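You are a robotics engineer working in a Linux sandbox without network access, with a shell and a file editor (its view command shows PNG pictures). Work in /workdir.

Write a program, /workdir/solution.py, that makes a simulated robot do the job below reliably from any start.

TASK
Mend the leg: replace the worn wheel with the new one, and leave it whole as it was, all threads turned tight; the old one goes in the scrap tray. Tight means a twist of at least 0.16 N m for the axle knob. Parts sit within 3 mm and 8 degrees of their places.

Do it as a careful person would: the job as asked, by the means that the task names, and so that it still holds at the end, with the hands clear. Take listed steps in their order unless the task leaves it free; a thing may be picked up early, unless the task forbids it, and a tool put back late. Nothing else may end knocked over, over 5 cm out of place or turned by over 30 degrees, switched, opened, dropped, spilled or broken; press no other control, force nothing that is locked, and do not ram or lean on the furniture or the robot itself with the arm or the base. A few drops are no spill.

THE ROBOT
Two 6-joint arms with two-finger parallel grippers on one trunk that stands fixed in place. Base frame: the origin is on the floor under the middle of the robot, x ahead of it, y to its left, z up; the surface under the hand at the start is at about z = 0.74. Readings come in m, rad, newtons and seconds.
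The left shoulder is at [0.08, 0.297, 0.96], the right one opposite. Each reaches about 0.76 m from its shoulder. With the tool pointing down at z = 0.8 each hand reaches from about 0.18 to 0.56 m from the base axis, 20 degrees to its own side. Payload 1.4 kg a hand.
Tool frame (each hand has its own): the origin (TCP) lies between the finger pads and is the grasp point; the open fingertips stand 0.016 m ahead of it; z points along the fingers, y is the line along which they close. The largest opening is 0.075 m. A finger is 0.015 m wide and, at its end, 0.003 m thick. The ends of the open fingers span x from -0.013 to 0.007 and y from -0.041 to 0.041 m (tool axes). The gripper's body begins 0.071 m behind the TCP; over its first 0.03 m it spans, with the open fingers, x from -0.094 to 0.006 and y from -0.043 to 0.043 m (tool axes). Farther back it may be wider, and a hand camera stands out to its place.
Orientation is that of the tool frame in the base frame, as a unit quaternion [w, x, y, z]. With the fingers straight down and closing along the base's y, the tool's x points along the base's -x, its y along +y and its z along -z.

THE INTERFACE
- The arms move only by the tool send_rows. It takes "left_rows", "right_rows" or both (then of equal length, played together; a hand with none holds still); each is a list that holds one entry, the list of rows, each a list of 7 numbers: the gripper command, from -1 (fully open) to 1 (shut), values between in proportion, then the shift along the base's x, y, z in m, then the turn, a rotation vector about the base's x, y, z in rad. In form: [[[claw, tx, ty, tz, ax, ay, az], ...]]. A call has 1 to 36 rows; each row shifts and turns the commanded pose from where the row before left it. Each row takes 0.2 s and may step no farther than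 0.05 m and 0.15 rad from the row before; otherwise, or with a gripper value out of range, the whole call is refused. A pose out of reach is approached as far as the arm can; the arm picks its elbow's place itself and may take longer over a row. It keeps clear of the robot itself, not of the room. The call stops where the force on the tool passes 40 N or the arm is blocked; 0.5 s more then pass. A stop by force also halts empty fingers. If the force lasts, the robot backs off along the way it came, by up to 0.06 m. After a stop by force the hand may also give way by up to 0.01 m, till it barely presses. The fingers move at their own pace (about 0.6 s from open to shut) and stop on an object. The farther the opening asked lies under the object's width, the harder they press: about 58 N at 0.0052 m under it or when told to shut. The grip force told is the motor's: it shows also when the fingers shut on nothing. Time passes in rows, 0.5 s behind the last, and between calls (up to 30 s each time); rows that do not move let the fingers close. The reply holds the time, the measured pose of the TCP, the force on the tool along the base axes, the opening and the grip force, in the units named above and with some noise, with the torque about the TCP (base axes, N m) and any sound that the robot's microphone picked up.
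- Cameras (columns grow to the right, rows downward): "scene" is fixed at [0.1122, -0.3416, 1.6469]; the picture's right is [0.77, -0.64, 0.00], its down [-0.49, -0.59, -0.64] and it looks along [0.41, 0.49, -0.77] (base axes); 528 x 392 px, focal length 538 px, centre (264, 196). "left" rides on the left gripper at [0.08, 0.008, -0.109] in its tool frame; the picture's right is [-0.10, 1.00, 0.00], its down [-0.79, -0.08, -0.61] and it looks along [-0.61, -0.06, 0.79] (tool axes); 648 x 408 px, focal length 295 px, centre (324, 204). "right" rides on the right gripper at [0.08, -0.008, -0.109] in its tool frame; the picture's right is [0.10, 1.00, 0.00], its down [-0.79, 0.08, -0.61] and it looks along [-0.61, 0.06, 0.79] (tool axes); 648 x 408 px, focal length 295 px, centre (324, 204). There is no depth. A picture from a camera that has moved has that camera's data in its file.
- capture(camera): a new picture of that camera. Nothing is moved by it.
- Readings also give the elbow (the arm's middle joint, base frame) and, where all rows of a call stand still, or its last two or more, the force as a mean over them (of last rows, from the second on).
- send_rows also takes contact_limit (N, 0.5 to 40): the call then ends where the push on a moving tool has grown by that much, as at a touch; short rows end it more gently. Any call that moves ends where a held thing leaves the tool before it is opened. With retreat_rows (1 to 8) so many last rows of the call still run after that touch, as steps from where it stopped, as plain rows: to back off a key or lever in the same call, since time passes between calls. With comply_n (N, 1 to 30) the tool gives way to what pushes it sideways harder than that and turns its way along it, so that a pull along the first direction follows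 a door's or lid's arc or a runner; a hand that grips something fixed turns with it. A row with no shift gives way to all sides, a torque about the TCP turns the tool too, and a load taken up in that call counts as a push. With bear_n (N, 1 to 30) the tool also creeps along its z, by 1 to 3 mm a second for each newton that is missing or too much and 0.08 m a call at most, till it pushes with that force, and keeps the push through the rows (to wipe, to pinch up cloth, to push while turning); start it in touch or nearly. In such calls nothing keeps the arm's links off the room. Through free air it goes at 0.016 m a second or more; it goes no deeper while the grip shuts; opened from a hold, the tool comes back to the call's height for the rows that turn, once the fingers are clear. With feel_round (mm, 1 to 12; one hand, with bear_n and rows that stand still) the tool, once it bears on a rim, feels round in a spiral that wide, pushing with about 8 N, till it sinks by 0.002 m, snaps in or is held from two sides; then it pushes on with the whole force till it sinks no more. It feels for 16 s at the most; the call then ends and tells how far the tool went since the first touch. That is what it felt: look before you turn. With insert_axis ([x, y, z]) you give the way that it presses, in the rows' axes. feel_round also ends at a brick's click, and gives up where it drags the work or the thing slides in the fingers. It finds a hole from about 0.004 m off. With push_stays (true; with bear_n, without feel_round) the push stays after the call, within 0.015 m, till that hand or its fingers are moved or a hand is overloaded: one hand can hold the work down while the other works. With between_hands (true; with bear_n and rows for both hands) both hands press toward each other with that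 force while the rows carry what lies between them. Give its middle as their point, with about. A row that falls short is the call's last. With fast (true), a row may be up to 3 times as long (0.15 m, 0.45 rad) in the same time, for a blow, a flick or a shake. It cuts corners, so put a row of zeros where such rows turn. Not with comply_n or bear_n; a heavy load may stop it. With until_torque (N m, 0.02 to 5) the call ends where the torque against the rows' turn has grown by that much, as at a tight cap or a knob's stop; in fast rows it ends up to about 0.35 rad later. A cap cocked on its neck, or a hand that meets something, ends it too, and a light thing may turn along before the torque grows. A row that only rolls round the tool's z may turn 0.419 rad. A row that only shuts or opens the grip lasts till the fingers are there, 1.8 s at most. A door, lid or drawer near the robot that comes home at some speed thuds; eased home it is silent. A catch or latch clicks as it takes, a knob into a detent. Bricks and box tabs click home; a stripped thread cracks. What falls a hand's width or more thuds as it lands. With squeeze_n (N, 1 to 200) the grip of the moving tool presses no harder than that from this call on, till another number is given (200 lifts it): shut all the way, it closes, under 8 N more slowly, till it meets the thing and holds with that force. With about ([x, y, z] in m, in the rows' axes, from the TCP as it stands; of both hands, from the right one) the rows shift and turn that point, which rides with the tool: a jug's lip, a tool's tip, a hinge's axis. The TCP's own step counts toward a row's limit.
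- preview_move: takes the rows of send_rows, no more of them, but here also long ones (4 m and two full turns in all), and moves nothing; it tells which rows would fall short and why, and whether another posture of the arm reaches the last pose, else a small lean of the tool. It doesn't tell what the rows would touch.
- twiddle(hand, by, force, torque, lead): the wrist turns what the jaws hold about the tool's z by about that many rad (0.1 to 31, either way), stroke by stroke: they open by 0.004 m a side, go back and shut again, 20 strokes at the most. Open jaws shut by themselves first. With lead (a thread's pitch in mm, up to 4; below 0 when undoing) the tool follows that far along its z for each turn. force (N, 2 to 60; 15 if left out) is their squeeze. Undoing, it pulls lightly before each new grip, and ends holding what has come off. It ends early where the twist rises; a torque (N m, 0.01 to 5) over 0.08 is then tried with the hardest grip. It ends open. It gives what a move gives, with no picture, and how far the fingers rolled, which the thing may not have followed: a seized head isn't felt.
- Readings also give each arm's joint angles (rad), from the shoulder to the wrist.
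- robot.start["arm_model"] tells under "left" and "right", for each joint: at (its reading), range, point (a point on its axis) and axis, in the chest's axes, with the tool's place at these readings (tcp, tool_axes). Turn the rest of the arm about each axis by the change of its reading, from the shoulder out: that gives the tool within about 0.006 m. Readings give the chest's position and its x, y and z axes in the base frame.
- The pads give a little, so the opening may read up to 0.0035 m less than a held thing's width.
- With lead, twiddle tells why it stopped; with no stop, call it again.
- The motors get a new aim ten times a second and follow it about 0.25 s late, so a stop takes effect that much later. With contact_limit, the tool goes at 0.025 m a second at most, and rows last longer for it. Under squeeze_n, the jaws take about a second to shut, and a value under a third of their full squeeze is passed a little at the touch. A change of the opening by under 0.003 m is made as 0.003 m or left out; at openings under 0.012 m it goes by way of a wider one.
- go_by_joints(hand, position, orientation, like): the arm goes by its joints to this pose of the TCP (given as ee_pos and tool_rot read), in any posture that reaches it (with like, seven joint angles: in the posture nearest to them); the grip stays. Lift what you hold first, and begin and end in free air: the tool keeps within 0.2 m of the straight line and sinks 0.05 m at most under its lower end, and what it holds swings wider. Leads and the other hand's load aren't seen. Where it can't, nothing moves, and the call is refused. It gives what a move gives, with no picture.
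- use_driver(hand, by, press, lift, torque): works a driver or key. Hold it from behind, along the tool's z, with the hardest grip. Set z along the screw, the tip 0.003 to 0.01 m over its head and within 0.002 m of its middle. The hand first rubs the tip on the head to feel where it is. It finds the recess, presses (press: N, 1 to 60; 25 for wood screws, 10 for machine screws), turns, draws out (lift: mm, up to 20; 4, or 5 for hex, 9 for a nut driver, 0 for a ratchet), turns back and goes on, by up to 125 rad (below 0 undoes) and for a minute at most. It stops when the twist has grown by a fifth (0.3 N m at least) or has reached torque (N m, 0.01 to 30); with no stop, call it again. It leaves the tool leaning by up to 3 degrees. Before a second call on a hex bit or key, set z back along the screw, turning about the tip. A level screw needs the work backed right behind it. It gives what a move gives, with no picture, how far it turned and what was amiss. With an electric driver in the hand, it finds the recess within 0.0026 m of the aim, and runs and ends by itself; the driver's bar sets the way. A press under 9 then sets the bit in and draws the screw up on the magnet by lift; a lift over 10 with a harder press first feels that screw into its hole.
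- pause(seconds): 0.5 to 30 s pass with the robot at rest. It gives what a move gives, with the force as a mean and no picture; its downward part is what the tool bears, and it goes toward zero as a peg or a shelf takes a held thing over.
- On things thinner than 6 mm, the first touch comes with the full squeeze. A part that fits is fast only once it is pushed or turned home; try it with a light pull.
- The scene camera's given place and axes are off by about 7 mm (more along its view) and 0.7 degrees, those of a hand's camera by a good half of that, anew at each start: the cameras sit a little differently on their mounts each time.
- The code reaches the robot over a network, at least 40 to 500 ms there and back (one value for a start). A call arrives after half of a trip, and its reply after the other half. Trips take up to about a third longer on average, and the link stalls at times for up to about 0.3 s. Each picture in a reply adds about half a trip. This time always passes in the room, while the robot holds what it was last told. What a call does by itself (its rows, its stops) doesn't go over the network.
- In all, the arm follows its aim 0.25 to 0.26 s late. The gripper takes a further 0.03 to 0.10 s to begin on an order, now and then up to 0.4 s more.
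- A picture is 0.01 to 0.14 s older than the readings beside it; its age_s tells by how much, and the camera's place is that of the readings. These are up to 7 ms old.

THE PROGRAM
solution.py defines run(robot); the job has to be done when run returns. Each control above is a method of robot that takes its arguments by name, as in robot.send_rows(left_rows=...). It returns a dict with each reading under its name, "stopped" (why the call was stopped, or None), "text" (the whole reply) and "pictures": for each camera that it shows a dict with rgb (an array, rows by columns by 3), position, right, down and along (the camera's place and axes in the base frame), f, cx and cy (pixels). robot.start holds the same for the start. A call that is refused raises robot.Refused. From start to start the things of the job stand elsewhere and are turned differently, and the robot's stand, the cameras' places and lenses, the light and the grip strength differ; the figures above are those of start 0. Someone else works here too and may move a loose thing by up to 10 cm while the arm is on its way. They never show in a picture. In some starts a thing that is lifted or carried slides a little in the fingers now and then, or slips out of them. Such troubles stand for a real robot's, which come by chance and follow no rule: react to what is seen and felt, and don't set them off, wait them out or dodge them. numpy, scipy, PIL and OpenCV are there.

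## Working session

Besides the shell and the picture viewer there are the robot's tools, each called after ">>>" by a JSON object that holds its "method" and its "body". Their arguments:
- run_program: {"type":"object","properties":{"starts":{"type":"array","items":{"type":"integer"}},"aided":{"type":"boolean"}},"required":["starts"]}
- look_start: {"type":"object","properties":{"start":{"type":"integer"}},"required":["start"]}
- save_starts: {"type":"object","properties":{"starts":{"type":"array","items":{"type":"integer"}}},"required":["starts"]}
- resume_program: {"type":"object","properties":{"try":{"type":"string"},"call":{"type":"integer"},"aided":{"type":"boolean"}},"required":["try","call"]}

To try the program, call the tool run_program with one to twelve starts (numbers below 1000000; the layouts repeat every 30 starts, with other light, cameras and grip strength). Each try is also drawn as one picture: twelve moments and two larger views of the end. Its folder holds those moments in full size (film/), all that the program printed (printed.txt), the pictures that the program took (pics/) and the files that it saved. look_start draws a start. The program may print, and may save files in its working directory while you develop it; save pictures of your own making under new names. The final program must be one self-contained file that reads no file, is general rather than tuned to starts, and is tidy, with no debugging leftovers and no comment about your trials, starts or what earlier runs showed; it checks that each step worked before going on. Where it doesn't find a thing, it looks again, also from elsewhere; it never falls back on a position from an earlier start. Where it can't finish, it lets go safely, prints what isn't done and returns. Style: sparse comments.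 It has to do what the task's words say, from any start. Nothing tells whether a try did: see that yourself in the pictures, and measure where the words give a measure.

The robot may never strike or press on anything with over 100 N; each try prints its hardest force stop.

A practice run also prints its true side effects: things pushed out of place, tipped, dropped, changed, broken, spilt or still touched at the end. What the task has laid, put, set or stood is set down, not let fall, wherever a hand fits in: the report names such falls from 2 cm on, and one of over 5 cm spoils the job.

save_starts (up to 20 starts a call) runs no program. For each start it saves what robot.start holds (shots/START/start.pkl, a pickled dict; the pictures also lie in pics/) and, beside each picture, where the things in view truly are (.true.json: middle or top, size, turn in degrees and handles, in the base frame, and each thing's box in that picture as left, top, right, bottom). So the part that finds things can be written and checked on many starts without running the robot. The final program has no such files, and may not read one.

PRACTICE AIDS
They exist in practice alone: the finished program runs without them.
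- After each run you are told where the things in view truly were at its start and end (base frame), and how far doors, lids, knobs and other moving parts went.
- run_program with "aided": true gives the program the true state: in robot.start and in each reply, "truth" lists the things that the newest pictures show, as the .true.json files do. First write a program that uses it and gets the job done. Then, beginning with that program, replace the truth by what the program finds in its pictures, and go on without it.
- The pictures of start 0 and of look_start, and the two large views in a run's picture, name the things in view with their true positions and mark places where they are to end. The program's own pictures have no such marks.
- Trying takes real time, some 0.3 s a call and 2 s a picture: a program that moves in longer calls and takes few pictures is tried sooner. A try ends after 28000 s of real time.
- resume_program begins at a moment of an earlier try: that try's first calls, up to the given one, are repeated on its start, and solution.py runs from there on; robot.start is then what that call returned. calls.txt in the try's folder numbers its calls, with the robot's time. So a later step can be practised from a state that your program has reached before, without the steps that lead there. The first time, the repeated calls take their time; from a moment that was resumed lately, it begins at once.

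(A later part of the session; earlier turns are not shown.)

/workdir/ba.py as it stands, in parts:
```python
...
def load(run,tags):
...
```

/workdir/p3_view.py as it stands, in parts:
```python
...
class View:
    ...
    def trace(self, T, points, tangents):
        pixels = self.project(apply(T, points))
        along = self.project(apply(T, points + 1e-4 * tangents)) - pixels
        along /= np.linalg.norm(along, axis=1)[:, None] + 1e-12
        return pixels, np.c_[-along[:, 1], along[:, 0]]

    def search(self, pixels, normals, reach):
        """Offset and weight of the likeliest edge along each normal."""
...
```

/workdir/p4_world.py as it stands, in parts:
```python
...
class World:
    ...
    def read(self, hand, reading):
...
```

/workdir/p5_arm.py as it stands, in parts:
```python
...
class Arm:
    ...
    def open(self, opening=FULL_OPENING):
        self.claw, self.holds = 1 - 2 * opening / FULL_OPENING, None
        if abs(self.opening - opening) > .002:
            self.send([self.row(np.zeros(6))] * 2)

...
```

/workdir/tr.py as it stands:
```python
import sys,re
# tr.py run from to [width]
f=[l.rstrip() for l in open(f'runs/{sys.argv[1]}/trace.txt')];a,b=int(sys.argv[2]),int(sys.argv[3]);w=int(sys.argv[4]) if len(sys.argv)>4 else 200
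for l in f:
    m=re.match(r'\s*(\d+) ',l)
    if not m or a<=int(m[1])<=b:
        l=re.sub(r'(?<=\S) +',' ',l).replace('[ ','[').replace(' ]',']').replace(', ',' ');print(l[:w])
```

```bash
cd /workdir; python tr.py 017_start9 130 354 215 | grep -v " leg 0" | sed 's/lag.*f \[/f [/' | cut -c1-200 | head -75
```

```text
130 see r knob 0.75/80 innov [0.1 0.1 0.1] [-0.1 0. -0.9] | in leg [0. -0. 119.3] lean 0.0 yaw -84.9 | true [429. -160. 860.] tilt 0 yaw -154.0 est [423.2 -161.2 860.5] -154.5
131 r t253 n16 at [421.2 -160.6 881.8] az-34.1 f [-2.0 -0.2 -0.9] [0.04 0.01 0.04] w47.7
131 clasp right knob 55
132 r t255 n3 at [422.2 -159.9 881.9] az-34.6 f [0.2 1.2 0.2] [0.03 0.06 -0.03] w30.7 {'squeeze_n': 55}
132 twist right 121.475
133 r t259 n16 at [423.3 -162.8 882.6] az86.4 f [1.5 1.7 1.9] [-0.03 0.04 -0.04] w30.7
134 r t260 n3 at [423.1 -162.7 892.] az86.4 f [-0.4 0.5 -0.4] [0.0 -0.03 0.0] w30.7
134 draw_up right
135 r t261 n1 at [422.5 -163.2 904.7] az86.5 f [0.4 0.1 -0.2] [-0.01 -0.01 -0.01] w30.7 {'contact_limit': 10}
135 set_down right table
135 free_spot right
136 >> right hand would fall short: row 3 (row 3: the arm would meet the robot's body; short by 0.017 m and 0.0 rad; no clear posture reaches the last pose from here; it does with the tool turned by [
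137 >> right hand would fall short: row 3 (row 3: the arm would meet the robot's body; short by 0.018 m and 0.0 rad; no clear posture reaches the last pose from here; it does with the tool turned by [
138 >> right hand would fall short: row 3 (row 3: the arm would meet the robot's body; short by 0.016 m and 0.0 rad; no clear posture reaches the last pose from here; it does with the tool turned by [
139 >> right hand would fall short: row 3 (row 3: the arm would meet the robot's body; short by 0.018 m and 0.0 rad; no clear posture reaches the last pose from here; it does with the tool turned by [
141 r t263 n1 at [421.8 -163.7 914.9] az86.4 f [0.0 0.0 -0.9] [0.0 -0.02 -0.03] w30.7
142 r t267 n16 at [318.2 -281.2 918.2] az4.5 f [0.3 0.3 0.4] [0.0 -0.03 0.03] w30.7
143 r t269 n6 at [319.7 -281.1 809.4] az4.4 f [-0.4 0.4 0.6] [0.04 -0.01 0.01] w30.7
145 see r knob 0.75/78 innov [0.2 -1. -0.5] [-0.3 0.9 1.] | in leg [75.6 -137.7 46.6] lean 0.9 yaw -45.3 inhand [2.8 -0.1 22.1] | true [327. -280. 788.] tilt 1 yaw -114.0 est [320.6 -280.1 787.7] -114
146 r t273 n2 at [320.1 -281.7 776.5] az4.0 f [-0.6 -0.1 0.9] [0.0 -0.01 0.02] w30.7 {'contact_limit': 9}
146 sink [0.32 -0.28 0.751]
147 r t274 n1 at [320.4 -281.4 771.1] az4.0 f [-0.5 0.3 0.6] [0.01 0.01 -0.02] w30.7
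148 r t275 n1 at [321. -281.2 768.4] az4.0 f [-0.4 0.4 0.1] [0.03 -0.02 0.01] w30.7
149 r t276 n1 at [320.1 -281.5 764.] az4.2 f [-1.2 -0.3 -0.4] [0.04 -0.01 -0.01] w30.7
150 r t277 n1 at [320.3 -280.9 762.1] az4.2 f [-1.0 -0.6 1.7] [0.01 0.03 0.01] w30.7
151 r t278 n1 at [320.3 -281. 761.8] az4.2 f [-1.6 0.3 6.4] [-0.05 0.06 -0.01] w30.7
152 r t279 n1 at [320.3 -281.1 761.5] az4.2 f [-3.5 -0.9 11.5] [-0.09 0.06 -0.02] w30.7
153 r t280 n1 at [320.2 -281.6 762.1] az4.2 f [-0.5 -0.1 4.3] [-0.08 0.01 0.03] w30.7
154 see r knob 0.64/66 innov [0.3 -0.7 0.7] [-0.2 0.4 0.3] | in leg [76.1 -137.6 -0.8] lean 0.4 yaw -45.4 inhand [3. -0. 21.8] | true [328. -280. 740.] tilt 1 yaw -114.0 est [320.8 -280.6 740.3] -114.
154 let_go right knob
155 r t282 n2 at [320.7 -281.7 761.3] az4.2 f [-0.1 0.0 0.3] [0.0 0.02 -0.03] w51.8
156 r t283 n3 at [320.7 -283.1 808.8] az3.9 f [1.9 1.6 -1.0] [-0.02 0.0 0.02] w51.8
158 see r knob 0.72/73 innov [0.4 -0.3 0.4] [-0. -0. 0.1] | in leg [76.3 -138. 0.1] lean 0.0 yaw -45.2 | true [328. -280. 740.] tilt 0 yaw -114.0 est [320.6 -280.8 741.3] -114.8
158 carry cover table
158 plan cover
158 -> right 8
158 withdraw left
158 take right cover
158 grasp right cover
158 approach right cover 0
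159 r t286 n2 at [321. -283.6 808.7] az4.1 f [0.7 0.3 -0.1] [0.02 0.03 -0.03] w59.8
160 r t288 n5 at [320.9 -285. 915.] az3.9 f [2.2 0.5 -0.1] [-0.04 -0.03 -0.05] w59.8
161 r t291 n10 at [423.5 -164.8 925.3] az20.1 f [-1.3 -0.3 -0.5] [-0.01 -0.01 -0.04] w59.8
163 see r cover 0.76/86 innov [-0. 0. 0.2] [0.2 -0. 0.2] | in leg [-0. 0. 97.] lean 0.0 yaw -0.5 | true [429. -160. 836.] tilt 0 yaw -69.0 est [423.8 -160.8 838.1] -69.8
164 r t294 n2 at [425.1 -163.7 886.6] az20.6 f [2.0 0.4 0.3] [-0.02 0.02 -0.03] w59.8
166 see r cover 0.75/84 innov [-0. 0.1 0.] [0.2 0.1 0.] | in leg [-0. 0. 97.1] lean 0.0 yaw -0.5 | true [429. -160. 836.] tilt 0 yaw -69.0 est [423.9 -160.8 838.1] -69.8
167 r t299 n1 at [423.5 -163. 856.7] az20.8 f [0.1 0.2 0.4] [0.03 0.03 -0.02] w59.8 {'contact_limit': 9}
169 see r cover 0.74/78 innov [-0. 0. 0.] [0.3 0.1 0.2] | in leg [0. 0. 97.1] lean 0.1 yaw -0.5 | true [429. -160. 836.] tilt 0 yaw -69.0 est [423.8 -160.8 838.] -69.8
170 r t302 n1 at [422.2 -162.7 855.2] az20.8 f [-0.5 -1.0 0.3] [-0.04 -0.02 0.0] w59.8
171 r t303 n1 at [422.7 -161.8 855.3] az20.9 f [-2.0 -1.4 -0.1] [0.01 -0.01 0.01] w59.8
171 clasp right cover
172 r t305 n3 at [422.4 -161.3 855.4] az20.9 f [-0.3 -0.4 -0.4] [0.02 0.04 -0.02] w39.1 {'squeeze_n': 30}
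172 draw_up right
173 r t308 n3 at [421.7 -161.5 897.6] az20.9 f [-0.2 -0.9 -0.3] [-0.02 0.02 0.0] w39.1 {'contact_limit': 10}
173 set_down right table
173 free_spot right
175 r t309 n1 at [422.9 -160.9 915.] az21.0 f [-0.7 -0.2 -0.3] [0.0 -0.04 -0.02] w39.1
176 r t311 n8 at [299.8 -141.1 916.2] az33.7 f [0.7 -0.3 -0.7] [0.01 -0.01 0.01] w39.1
177 r t313 n6 at [300.6 -138. 803.5] az33.8 f [0.3 -1.2 1.0] [-0.02 0.01 0.01] w39.1
179 see r cover 0.73/77 innov [0. -0.2 -1.5] [-0.5 -0.4 -0.1] | in leg [-65.4 -105.9 44.5] lean 0.3 yaw 12.1 inhand [1.5 -0.1 18.6] | true [308. -139. 785.] tilt 0 yaw -56.0 est [301.7 -137. 785.4] -5
180 r t318 n1 at [302. -136.4 778.] az33.7 f [-0.6 1.1 6.1] [-0.05 -0.6 -0.06] w39.1 {'contact_limit': 9}
180 sink [0.299 -0.141 0.748]
181 r t318 n1 at [302.7 -135.6 776.9] az33.7 f [-3.3 0.6 9.2] [-0.09 -0.68 0.04] w39.1
182 r t319 n1 at [303.3 -134.3 776.3] az33.7 f [-5.8 -0.2 11.8] [-0.07 -1.07 -0.03] w39.1
183 r t320 n1 at [303.2 -134.5 777.1] az33.8 f [-3.4 0.8 4.1] [-0.06 -0.36 0.01] w39.1
184 see r cover 0.70/74 innov [0. -0.1 0.1] [-0.1 -0.1 -0.] | in leg [-68.1 -101.5 17.8] lean 1.3 yaw 12.2 inhand [1.5 -0.1 18.5] | true [310. -134. 759.] tilt 2 yaw -56.0 est [304.9 -132.9 758.7] -57
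185 r t323 n7 at [303.1 -135. 908.] az34.1 f [-0.2 -1.5 -0.1] [0.02 0.02 -0.01] w39.1
185 locate tray right
185 withdraw right 0
186 r t324 n1 at [302.6 -135.8 913.9] az34.0 f [-0.8 -0.1 -1.2] [0.0 -0.04 -0.02] w39.1
187 r t326 n7 at [296.3 -250.5 1012.5] az10.0 f [0.3 1.1 -0.5] [0.01 -0.05 -0.01] w39.1
189 see r tray 0.52/117 innov [-0.7 0.7 0.5] [-0.1 -0.1 -0.1] | true [487. -364. 754.] tilt 0 yaw -102.0 est [477.8 -362.5 740.8] 78.5
189 withdraw right
189 free_spot right
191 r t331 n7 at [298.8 -143.2 917.8] az33.2 f [-0.1 -0.5 -0.8] [0.0 -0.02 0.02] w39.1
```

```bash
cd /workdir; python tr.py 017_start12 0 20 100 | grep -e "->"; python tr.py 017_start12 150 197 230 | cut -c1-220 | head -90
```

```text
 14 -> left 34
150 r t314 n3 at [519.6 11.1 880.1] az-21.2 lag [1. 1.8 0.1] [0.1 -0.2 0.] f [0.3 -0.7 -0.1] [0.0 0.06 -0.01] w30.6 {'squeeze_n': 55}
150 twist right 120.711
151 r t320 n26 at [526.7 0.5 879.8] az98.6 lag [4.6 -0.7 -0.1] [-0.4 -1.2 -1.1] f [1.3 -0.1 -0.6] [-0.1 0.16 -0.08] w30.0
151 regrip right 1
152 r t320 n2 at [524. 0.6 880.2] az99.1 lag [1.8 -0.5 0.4] [-0.3 -0.7 -0.5] f [-0.1 -0.2 0.1] [-0.03 -0.03 0.0] w48.0
153 see r leg 0.58/191 innov [-0.2 0. -0.1] [0. -0. 0.1] | true [516. 83. 803.] tilt 0 yaw -89.0 est [525.3 7.5 740.4] -90.8
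153 see r knob 0.77/76 innov [-0.2 0.1 0.1] [-0.2 0. -5.4] | in leg [0. 0.1 118.3] lean 0.1 yaw -55.0 | true [517. 15. 858.] tilt 0 yaw -145.0 est [525.6 7.4 858.7] -145.8
154 r t327 n29 at [519.4 9.7 880.9] az-26.1 lag [0.9 0. 0.3] [0.1 0.1 -0.1] f [-2.7 -3.1 -0.4] [0.04 -0.01 0.02] w48.0
155 r t328 n1 at [516.8 11.1 877.6] az-25.7 lag [-0.6 -0.2 -3.] [-0.4 0.2 0.1] f [-3.6 -4.3 -1.9] [-0.01 -0.02 0.02] w48.0
156 r t329 n1 at [518.3 11.7 883.5] az-25.7 lag [1.1 0.1 2.9] [-0.1 -0.2 0.] f [2.9 2.7 -0.1] [-0.05 0.01 -0.01] w48.0
157 r t330 n1 at [517.3 11.1 877.9] az-25.7 lag [-0.2 -0.1 -2.7] [-0.2 0.1 0.1] f [1.6 1.8 1.1] [0.01 0.06 -0.04] w48.0
157 clasp right knob 55
158 r t331 n3 at [517. 13.2 876.8] az-26.1 lag [-0.5 1.9 -3.7] [0.5 0.5 -0.3] f [0.5 -0.1 1.4] [0.31 -0.04 -0.05] w30.0 {'squeeze_n': 55}
158 twist right 125.556
159 r t338 n30 at [527.2 -3.2 877.2] az99.0 lag [3.1 -1.5 0.] [-0.5 -0.9 -0.6] f [3.7 0.2 0.0] [-0.22 0.2 -0.05] w29.8
159 regrip right 1
160 r t339 n2 at [525.9 -2.8 876.7] az99.1 lag [1.6 -0.9 -0.4] [-0.5 -0.4 -0.4] f [-0.1 0.2 0.0] [-0.01 -0.04 -0.02] w48.0
162 see r leg 0.55/185 innov [0.5 -0.1 -0.2] [0. 0. -0.5] | true [516. 83. 803.] tilt 0 yaw -89.0 est [525.3 7.5 740.4] -90.8
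162 see r knob 0.75/70 innov [0.1 0. 0.1] [0.1 0.2 4.] | in leg [-0.1 0. 118.7] lean 0.1 yaw 73.6 | true [517. 15. 858.] tilt 0 yaw -15.0 est [525.5 7.4 859.1] -17.2
163 r t346 n23 at [517.9 9.4 881.5] az-17.1 lag [0.4 0.3 0.7] [0.1 -0.1 0.3] f [-1.5 -1.6 0.2] [0.04 -0.01 0.03] w48.0
163 clasp right knob 55
164 r t348 n3 at [518.6 10.5 881.5] az-17.4 lag [1.2 1.3 0.7] [0.4 -0.2 0.] f [-0.8 -0.8 0.2] [0.05 -0.13 0.01] w31.8 {'squeeze_n': 55}
164 twist right 116.841
165 r t354 n30 at [527.1 -1. 881.3] az97.8 lag [8.3 0.4 1.5] [0.2 -0.9 -1.8] f [-0.7 0.2 -0.3] [-0.25 0.46 -0.09] w31.8
166 r t359 n19 at [526. -1.6 881.7] az98.6 lag [-0.7 -0. -11.3] [-0.6 0.4 0.8] f [-0.3 -0.1 -1.1] [0.1 -0.28 -0.01] w31.8
167 r t360 n4 at [527.7 -0.1 882.5] az97.3 lag [0.2 1.2 1.] [-0.2 -0.2 -0.5] f [3.3 0.8 2.1] [-0.13 0.34 -0.01] w31.8
167 regrip right 1
168 r t362 n2 at [527.8 -0.3 881.8] az97.2 lag [0.5 0.8 0.4] [-0.2 -0. -0.6] f [-0.1 0.1 -0.2] [0.0 0.03 -0.04] w47.8
169 see r leg 0.57/185 innov [0.4 1.3 0.2] [0.1 0. -0.1] | true [516. 83. 803.] tilt 0 yaw -89.0 est [525.3 7.6 740.5] -90.8
169 see r knob 0.77/69 innov [-0.1 -0.2 0.1] [0.1 -0.4 0.9] | in leg [0. -0.1 119.1] lean 0.1 yaw -170.1 | true [517. 15. 860.] tilt 0 yaw 99.0 est [525.4 7.4 859.6] 99.1
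170 r t368 n25 at [517.3 9.7 882.4] az-21.1 lag [0.4 0.5 0.7] [0.4 0.1 -0.1] f [1.6 2.3 0.4] [0.01 0.03 0.02] w47.8
170 clasp right knob 55
171 r t369 n3 at [518.2 11.8 882.7] az-21.2 lag [1.3 2.6 1.] [0.5 -0.1 -0.2] f [-1.5 -2.2 -0.6] [0.27 -0.24 0.07] w29.8 {'squeeze_n': 55}
171 twist right 120.637
172 r t376 n31 at [526.3 -0.3 882.4] az98.3 lag [5.3 0.4 0.2] [-0.4 -0.9 -1.3] f [1.2 1.0 -0.2] [0.04 0.35 -0.01] w29.6
173 r t377 n3 at [526.4 -0.6 882.9] az98.1 lag [3.2 1.2 -10.4] [-0. 0.1 -0.2] f [1.5 0.8 -2.8] [0.05 0.28 -0.05] w29.6
174 r t378 n1 at [526.3 -0.6 881.9] az98.2 lag [-0. -0.1 -0.4] [-0.2 0.2 -0.1] f [-0.8 -1.1 1.0] [0.11 0.0 -0.02] w29.6
174 regrip right 1
175 r t379 n2 at [526.4 -0.4 882.2] az98.0 lag [0.2 -0.1 -0.1] [-0. 0.3 -0.3] f [0.7 -0.1 -0.3] [0.03 0.0 0.01] w47.8
176 see r leg 0.58/194 innov [-0.6 -0.5 -0.] [0.1 0. 0.1] | true [516. 83. 803.] tilt 0 yaw -89.0 est [525.3 7.6 740.5] -90.8
176 see r knob 0.74/71 innov [-0.2 0. 0.] [-0.2 -0. -5.8] | in leg [0. 0.1 119.5] lean 0.1 yaw -55.4 | true [517. 15. 860.] tilt 0 yaw -146.0 est [525.6 7.4 860.] -146.2
177 r t386 n28 at [518.7 10.6 884.] az-26.4 lag [-0.3 0.4 2.1] [0. 0.3 -0.1] f [-1.3 -2.0 -0.4] [0.02 0.05 0.02] w47.8
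178 r t387 n1 at [517.5 12.5 883.] az-26.2 lag [0. 1.2 1.] [0.1 0.1 -0.1] f [0.0 -1.4 0.2] [0.0 0.03 0.0] w47.8
178 clasp right knob 55
179 r t388 n3 at [517.4 13.7 881.3] az-26.5 lag [-0.1 2.4 -0.7] [0.4 -0.1 -0.3] f [-0.8 -2.4 0.4] [0.38 0.01 0.02] w30.0 {'squeeze_n': 55}
179 twist right 125.953
180 r t395 n33 at [526.3 -1.8 882.1] az99.4 lag [3.5 -0.3 0.6] [-0.5 -1.1 -0.3] f [-0.2 0.0 0.1] [-0.04 -0.02 -0.03] w29.8
181 r t396 n3 at [523.1 -3.3 886.7] az99.2 lag [-0.1 0.4 -6.1] [-0.3 0.3 -0.1] f [0.2 0.9 -0.1] [-0.02 -0.04 0.02] w29.8
182 r t397 n1 at [526. -1.8 883.6] az99.3 lag [-0.4 -0. 1.5] [0. -0.1 -0.1] f [-1.5 -1.5 0.5] [0.0 -0.01 -0.01] w29.8
182 regrip right 1
183 r t398 n2 at [526. -1.7 878.3] az99.2 lag [-0.4 0.1 -3.8] [-0.2 0.2 -0.1] f [-0.2 0.1 0.5] [-0.01 0.03 0.0] w47.8
184 see r leg 0.54/188 innov [-0.2 0. 0.1] [0.1 0. -3.3] | true [516. 83. 803.] tilt 0 yaw -89.0 est [525.1 7.8 740.5] -94.1
184 see r knob 0.73/65 innov [0.1 0. -0.3] [0.1 0.2 5.1] | in leg [-0.1 -0. 119.9] lean 0.1 yaw 74.5 | true [517. 15. 860.] tilt 0 yaw -16.0 est [525.4 7.8 860.3] -19.6
185 r t405 n25 at [518.9 8.7 882.4] az-19.8 lag [1.1 -0.9 0.1] [0.2 -0.2 -0.1] f [3.1 3.5 0.0] [-0.05 0.0 0.01] w47.8
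186 r t405 n1 at [516.5 11.8 881.6] az-19.5 lag [-0.4 1. -0.8] [0.2 -0.2 0.] f [0.7 -0.3 0.2] [-0.02 0.0 0.04] w47.8
186 clasp right knob 55
187 r t407 n3 at [516.5 12.6 881.5] az-19.4 lag [-0.4 1.8 -0.8] [0.3 0. 0.2] f [0.5 0.7 0.1] [-0.06 0.1 0.02] w31.8 {'squeeze_n': 55}
187 twist right 118.907
188 >> ['stopped in row 17 (right hand): the held thing left the tool; the commanded pose is now the measured one']
188 r t411 n29 at [516. -23.7 874.6] az76.2 lag [0. 0. 0.] [0. 0. 0.] f [0.6 -0.2 1.1] [-0.04 0.04 -0.03] w0.0 STOP
189 r t412 n4 at [518.9 -21.8 884.5] az76.2 lag [2.9 2. -2.2] [0.4 -0.4 -0.] f [-0.5 -0.2 0.1] [-0.03 0.0 -0.03] w0.0
189 draw_up right
190 refind right knob
191 r t416 n2 at [523.1 -21.5 899.6] az76.1 lag [4.1 0.3 1.1] [0.3 -0.8 -0.1] f [0.1 -0.4 0.0] [0.02 -0.03 0.0] w75.0
192 r t417 n1 at [524.3 -17.5 917.] az76.2 lag [1.1 4.2 -1.] [1.2 -0.3 0.1] f [1.8 0.4 -1.4] [-0.03 -0.05 -0.03] w75.0
192 watch right
194 see r leg 0.59/190 innov [-0.6 0.9 1.] [0.1 0.2 3.4] | true [516. 83. 803.] tilt 0 yaw -89.0 est [525.7 7.7 740.6] -90.6
195 see r knob 0.74/72 innov [0. 0.2 0.3] [-0.1 0.3 11.5] | in leg [-0. 0. 119.7] lean 0.0 yaw 11.4 | true [517. 15. 860.] tilt 0 yaw -17.0 est [526.1 7.5 860.2] -79.2
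195 plan knob
195 -> None 44
195 finish
195 withdraw left
196 l t420 n1 at [300.2 249.8 1017.5] az-10.2 lag [3.4 -0.6 1.8] [0.8 -0.4 -0.2] f [0.3 -0.5 1.3] [0.0 0.03 -0.04] w74.6
196 withdraw right
197 r t424 n16 at [298.4 -245.3 1016.9] az10.6 lag [1.3 5.2 0.6] [0.5 -1.1 0.6] f [0.0 0.4 -0.4] [0.01 0.01 0.02] w75.0
```

```bash
cd /workdir; python tr.py 017_start12 14 150 230 | grep -v "see . leg" | grep -n -E "MISS|STOP|refind|plan|->|>>" | cut -c1-200; python tr.py 017_start12 14 62 230 | grep -v "see . leg" | cut -c1-190 | head -60; ls runs/017_start9/o1[78]*
```

```text
1: 14 MISS r tray
5: 14 plan knob
6: 14 -> left 34
61: 58 MISS l leg 0.33/64 innov [4.8 6. 0.7] [-0.1 0.1 -0.]
63: 58 refind left knob
68: 63 plan knob
69: 63 -> right 38
 14 MISS r tray
 14 see r tray 0.59/122 | true [511. -210. 754.] tilt 0 yaw -91.0 est [507.5 -212.6 739.1] -1.0
 14 withdraw right
 14 carry knob table
 14 plan knob
 14 -> left 34
 14 withdraw right
 14 take left knob
 14 unscrew left
 14 grasp left knob
 14 approach left knob 0
 15 l t18 n2 at [297.1 251. 1015.1] az-10.3 lag [0.1 0.6 -0.3] [-0.1 0.2 -0.] f [-0.4 -0.2 -0.2] [0.01 -0.05 0.0] w52.0
 16 l t21 n15 at [508.4 18.9 942.9] az-29.5 lag [-1.3 1.6 0.] [0.2 0.4 0.] f [-4.2 3.5 -0.5] [0.01 -0.01 0.01] w52.0
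 18 see l knob 0.70/70 innov [-0.2 0. 0.4] [-0.3 -0. -0.1] | in leg [-0. 0. 112.2] lean 0.0 yaw -0.2 | true [517. 15. 852.] tilt 0 yaw -89.0 est [522.4 11.5 851.7] -90.0
 19 l t24 n2 at [513.7 12.8 906.5] az-29.8 lag [-0.8 -1.4 2.8] [-0.3 -0.2 0.4] f [0.2 -0.1 -0.1] [0.07 0.04 0.0] w52.0
 21 see l knob 0.72/71 innov [-0.1 0.1 0.] [-0.3 -0. 0.1] | in leg [-0. 0. 112.2] lean 0.0 yaw 0.1 | true [517. 15. 852.] tilt 0 yaw -89.0 est [523.4 11.1 851.7] -90.0
 22 l t28 n1 at [516.2 13.8 877.1] az-29.9 lag [-0.1 -1.3 3.3] [-0.2 -0.5 0.1] f [0.6 -0.7 0.9] [0.0 0.01 0.04] w52.0 {'contact_limit': 9}
 24 see l knob 0.71/68 innov [-0. -0. 0.1] [-0. -0. -1.1] | in leg [-0. 0. 112.2] lean 0.0 yaw -0.2 | true [517. 15. 852.] tilt 0 yaw -89.0 est [523.7 10.8 851.4] -90.4
 25 l t31 n1 at [516.3 14.8 872.4] az-30.3 lag [-0.4 -0.1 -0.9] [0.4 0.2 0.] f [-1.2 0.1 -0.9] [-0.01 -0.03 0.0] w52.0
 25 clasp left knob
 26 l t33 n3 at [516.2 14.9 870.5] az-30.4 lag [-0.5 0. -2.8] [0.2 0.3 -0.] f [-0.5 -1.0 1.6] [0.03 -0.07 0.04] w30.8 {'squeeze_n': 30}
 26 twist left 64.42
 27 l t37 n15 at [521.3 5.2 870.] az32.9 lag [3.3 -3.1 -1.1] [-0.3 -0.5 -1.4] f [5.0 -4.7 4.1] [0.4 0.41 -0.06] w29.8
 27 regrip left 1
 28 l t38 n2 at [517.7 7.5 866.6] az33.6 lag [0.2 -0.4 -4.3] [-0.3 0.2 -0.6] f [-1.9 2.0 -0.2] [-0.04 -0.02 -0.05] w47.8
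 29 see l knob 0.68/62 innov [0.1 -0.1 0.] [0.1 0. -7.3] | in leg [-0. -0. 112.3] lean 0.0 yaw 57.4 | true [517. 15. 852.] tilt 0 yaw -34.0 est [533.4 5.8 851.9] -33.0
 30 l t44 n26 at [527.7 14.9 866.5] az-93.2 lag [-5.5 2.5 -7.8] [1.2 1.6 -0.1] f [4.0 -1.6 0.5] [0.02 0.01 0.01] w47.8
 30 grasp left knob
 30 approach left knob 0
 31 l t46 n2 at [540.5 8.1 875.1] az-93.3 lag [9. -4.5 3.3] [-0.5 -1.9 -0.1] f [4.9 -1.9 1.7] [-0.01 0.05 0.01] w51.8
 32 l t49 n12 at [527.4 14.8 938.6] az-33.3 lag [-0.4 2.7 -5.2] [0.5 0.7 -0.5] f [-3.7 1.6 -2.2] [0.0 -0.04 -0.04] w52.0
 34 see l knob 0.65/71 innov [-0.1 -0.2 0.] [0.1 -0.1 5.] | in leg [-0. -0. 112.3] lean 0.0 yaw 58.3 | true [517. 15. 852.] tilt 0 yaw -27.0 est [528. 7.8 851.9] -28.5
 35 l t52 n3 at [524.6 13.3 905.4] az-28.4 lag [3.3 1.2 1.7] [0.2 0.3 -0.] f [2.4 -0.8 1.1] [-0.02 0.01 -0.01] w52.0
 37 see l knob 0.69/69 innov [-0. -0.1 -0.2] [0.1 -0. 0.9] | in leg [0. -0.1 112.3] lean 0.0 yaw 58.4 | true [517. 15. 852.] tilt 0 yaw -27.0 est [527.9 7.7 852.3] -28.1
 38 l t56 n2 at [523.4 12.9 879.7] az-28.7 lag [2.5 1.1 5.3] [-0.1 0.2 -0.6] f [0.7 -0.2 0.5] [-0.01 0.08 0.01] w52.0 {'contact_limit': 9}
 40 see l knob 0.69/69 innov [-0.1 -0. 0.1] [-0. -0.1 0.9] | in leg [0. -0.1 112.4] lean 0.0 yaw 61.6 | true [517. 15. 852.] tilt 0 yaw -27.0 est [527.8 7.7 852.3] -28.6
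 41 l t59 n1 at [521.9 12.7 875.] az-28.5 lag [1. 0.8 0.7] [0.1 0.1 0.1] f [2.4 -0.2 0.8] [0.04 0.01 -0.02] w52.0
 42 l t59 n1 at [520.6 12.7 872.2] az-28.6 lag [-0.1 1.1 -2.2] [0.1 0.3 0.1] f [0.8 -0.1 0.4] [0.01 0.04 -0.04] w52.0
 43 l t60 n1 at [520.4 11.2 872.9] az-28.7 lag [-0.3 -0.3 -1.4] [0.1 0.2 -0.1] f [-1.6 0.6 0.7] [-0.02 0.01 -0.02] w52.0
 43 clasp left knob
 44 l t62 n3 at [520.9 11.2 873.5] az-28.7 lag [0.3 -0.4 -1.] [0.1 -0.2 -0.] f [-0.4 -0.6 1.5] [0.0 0.01 -0.01] w32.2 {'squeeze_n': 30}
 44 twist left 62.667
 45 l t66 n17 at [508.4 14.6 844.] az33.9 lag [-12.5 11.3 -27.4] [3.5 4.8 0.] f [0.5 2.4 -5.2] [0.03 0.0 -0.09] w32.2
 45 regrip left 1
 46 l t67 n2 at [519.5 3.5 863.8] az33.6 lag [-1.6 0.4 -9.2] [0.6 1. -0.3] f [1.3 -0.8 -0.4] [-0.02 0.03 -0.01] w48.2
 47 see l knob 0.67/65 innov [-0. -0.1 -0.1] [0.1 -0.1 1.1] | in leg [0.1 -0. 112.5] lean 0.0 yaw 125.6 | true [517. 15. 852.] tilt 0 yaw 36.0 est [531.5 4.4 852.4] 34.4
 48 l t73 n25 at [527.7 9.3 876.] az-85.7 lag [-1.1 -0.8 1.4] [0.3 -0.4 0.1] f [-0.4 -0.4 0.4] [0.01 -0.02 0.06] w48.2
 49 l t74 n1 at [530.8 12. 874.6] az-85.4 lag [0. -0.4 -0.1] [0.1 -0.1 0.2] f [-6.7 2.7 -0.7] [0.0 -0.01 0.01] w48.2
 49 clasp left knob 55
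 50 l t76 n3 at [532. 11.1 875.3] az-85.5 lag [1.2 -1.4 0.5] [-0.4 -0.1 0.1] f [4.2 -1.4 0.6] [-0.05 0.08 0.03] w29.8 {'squeeze_n': 55}
 50 twist left 119.416
 51 l t82 n29 at [524.2 3.9 870.2] az32.4 lag [2.1 -3.3 -3.7] [0.4 0.1 -1.7] f [6.6 -6.5 3.1] [0.7 0.66 0.0] w29.6
 51 regrip left 1
 52 l t83 n2 at [524.2 4.2 870.6] az33.2 lag [2.2 -2.7 -3.3] [0.2 -0.2 -1.] f [1.7 -1.3 0.1] [0.0 -0.01 -0.04] w47.6
 53 see l knob 0.69/63 innov [0.2 -0.1 0.2] [0. 0.1 -7.3] | in leg [-0. 0.1 113.] lean 0.0 yaw -122.8 | true [517. 15. 854.] tilt 0 yaw 147.0 est [536.6 1.9 853.] 146.3
 54 l t91 n35 at [526.4 11.9 856.1] az-93.7 lag [-7.1 2.4 -17.5] [1.2 2.8 0.2] f [4.2 -2.2 -1.8] [0.01 0.09 0.01] w47.6
 54 grasp left knob
 54 approach left knob 0
 55 l t92 n2 at [539.7 5.5 886.9] az-93.7 lag [9.7 -4.2 24.7] [-1.3 -3.4 0.2] f [-0.4 -0.9 0.1] [0.01 -0.05 0.03] w51.6
 56 l t96 n12 at [533.8 8.9 951.6] az-33.6 lag [2.8 0.5 6.6] [0.8 -0.1 -0.3] f [-2.8 2.4 -0.6] [0.0 0.0 -0.06] w51.6
runs/017_start9/o179.jpg
runs/017_start9/o184.jpg
runs/017_start9/o189.jpg
```

View /workdir/runs/017_start9/film.png

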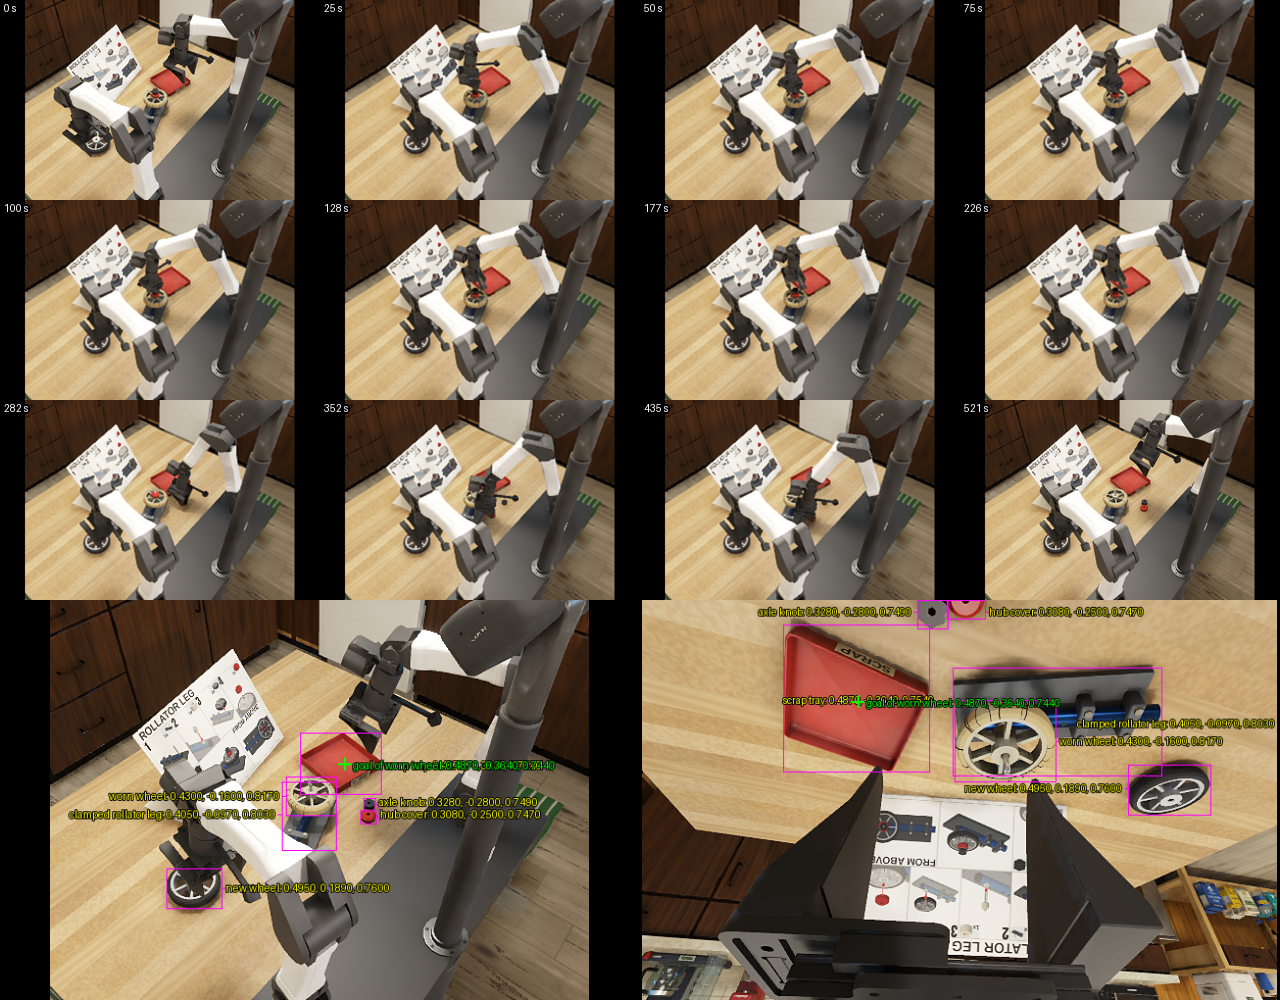

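```bash
cd /workdir; ls runs/017_start9/film; python - <<'E'
import cv2,glob,numpy as np
f=sorted(glob.glob('/workdir/runs/017_start9/film/*'))
ims=[cv2.imread(x) for x in f if 'scene' in x or 1]
print([i.shape for i in ims][:3])
a=[cv2.resize(ims[k][60:330,190:460],None,fx=2.4,fy=2.4,interpolation=cv2.INTER_CUBIC) for k in (8,9)]
cv2.imwrite('/workdir/v/a.jpg',np.hstack(a))
E
grep -h "preview" runs/017_start9/calls.txt | head -3; python - <<'E'
import pickle
L=pickle.load(open('/workdir/runs/017_start9/log.pkl','rb'))['log']
for i in (135,139,173): print(i,L[i][0],L[i][2]['text'][:700])
E
```

```text
00_0s.png
01_25s.png
02_50s.png
03_75s.png
04_100s.png
05_128s.png
06_177s.png
07_226s.png
08_282s.png
09_352s.png
10_435s.png
11_521s.png
[(400, 640, 3), (400, 640, 3), (400, 640, 3)]
136 261.5 s preview_move
137 261.8 s preview_move
138 262.0 s preview_move
135 preview_move right hand would fall short: row 3 (row 3: the arm would meet the robot's body; short by 0.017 m and 0.0 rad; no clear posture reaches the last pose from here; it does with the tool turned by [-0.192, 0.175, -0.035] rad about the base axes)
139 preview_move every row is in reach
173 preview_move every row is in reach
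```

View /workdir/v/a.jpg

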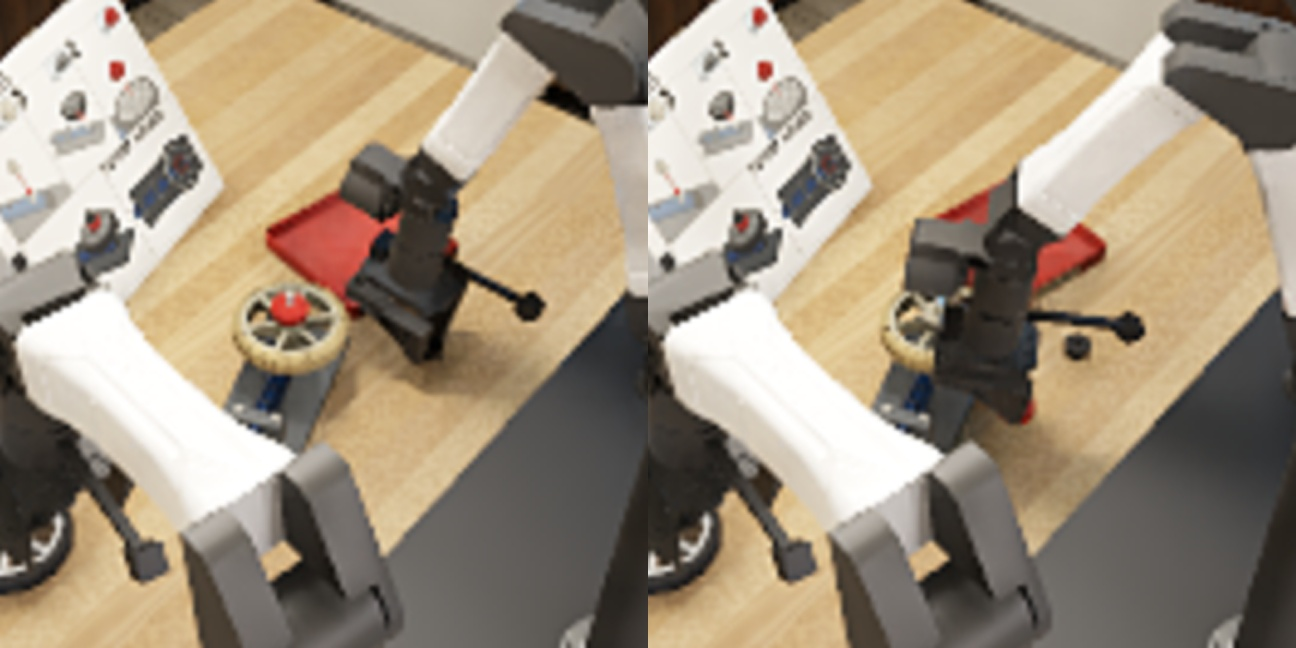

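```bash
cd /workdir; python - <<'E'
import pickle,numpy as np
np.set_printoptions(suppress=True,precision=0,linewidth=200)
L=pickle.load(open('/workdir/runs/017_start12/log.pkl','rb'))['log']
for c,h in ((26,'left'),(27,'left'),(30,'left'),(44,'left'),(45,'left'),(46,'left'),(48,'left'),(51,'left'),(54,'left'),(158,'right'),(159,'right'),(165,'right'),(187,'right'),(188,'right')):
    r=L[c-1][2];print(c,np.degrees(r[h+'_joint angles'])[[0,1,3,4,5,6]],round(r['time_s'],1))
E
for r in 011_start4 014_start0 014_start1 014_start2 014_start3 014_start9 017_start5 017_start24 017_start9; do python - $r <<'E'
import sys,re
L=open(f'/workdir/runs/{sys.argv[1]}/trace.txt').read().split('\n');o=[]
z=lambda l:float(re.search(r'at \[\s*\S+\s+\S+\s+([-\d.]+)',l)[1])
for i,l in enumerate(L):
    if 'twist' in l and i+2<len(L) and re.search(r' [lr] t\d',L[i+1]) and re.search(r' [lr] t\d',L[i+2]): o.append(round(z(L[i+2])-z(L[i+1]),1))
print(sys.argv[1],o,[l.split('->')[1] for l in L if '->' in l and 'File' not in l])
E
done
```

```text
26 [32. 44. 72. 35. 94.  3.] 33.2
27 [ 38.  66.  30.  76. 125.  69.] 36.8
30 [ 26.  68.  25.  78.  63. -62.] 44.3
44 [33. 44. 72. 35. 96.  5.] 62.1
45 [ 38.  74.  18.  87. 125.  70.] 66.1
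46 [ 39.  73.  16.  85. 126.  70.] 67.3
48 [ 27.  57.  46.  63.  65. -52.] 73.4
51 [ 38.  69.  24.  80. 126.  69.] 82.0
54 [ 26.  72.  21.  81.  62. -62.] 91.3
158 [ 42.  61.  38.  65. 123.  62.] 331.3
159 [ 27.  70.  20.  78.  55. -69.] 337.9
165 [ 27.  67.  26.  74.  54. -67.] 354.3
187 [ 41.  55.  49.  55. 122.  54.] 406.8
188 [ 27.  49.  60.  50.  64. -44.] 411.0
011_start4 [0.4, 0.9, 1.2, 10.2] []
014_start0 [0.9, 1.6, 7.4] []
014_start1 [0.4, 1.0, 0.9, 7.1] []
014_start2 [1.1, 0.8, 0.5, 6.2] []
014_start3 [0.9, 0.6, 10.6] []
014_start9 [0.7, 0.8, 10.8] []
017_start5 [0.7, 0.8, 8.0] [' right 18', ' right 18', ' right 18', ' left 22', ' right 18', ' right 18', ' right 18']
017_start24 [0.5, 0.6, 11.5] [' right 8', ' right 8', ' right 8', ' left 38', ' right 8', ' right 8', ' right 8']
017_start9 [0.9, 0.6, 9.4] [' right 8', ' right 8']
```

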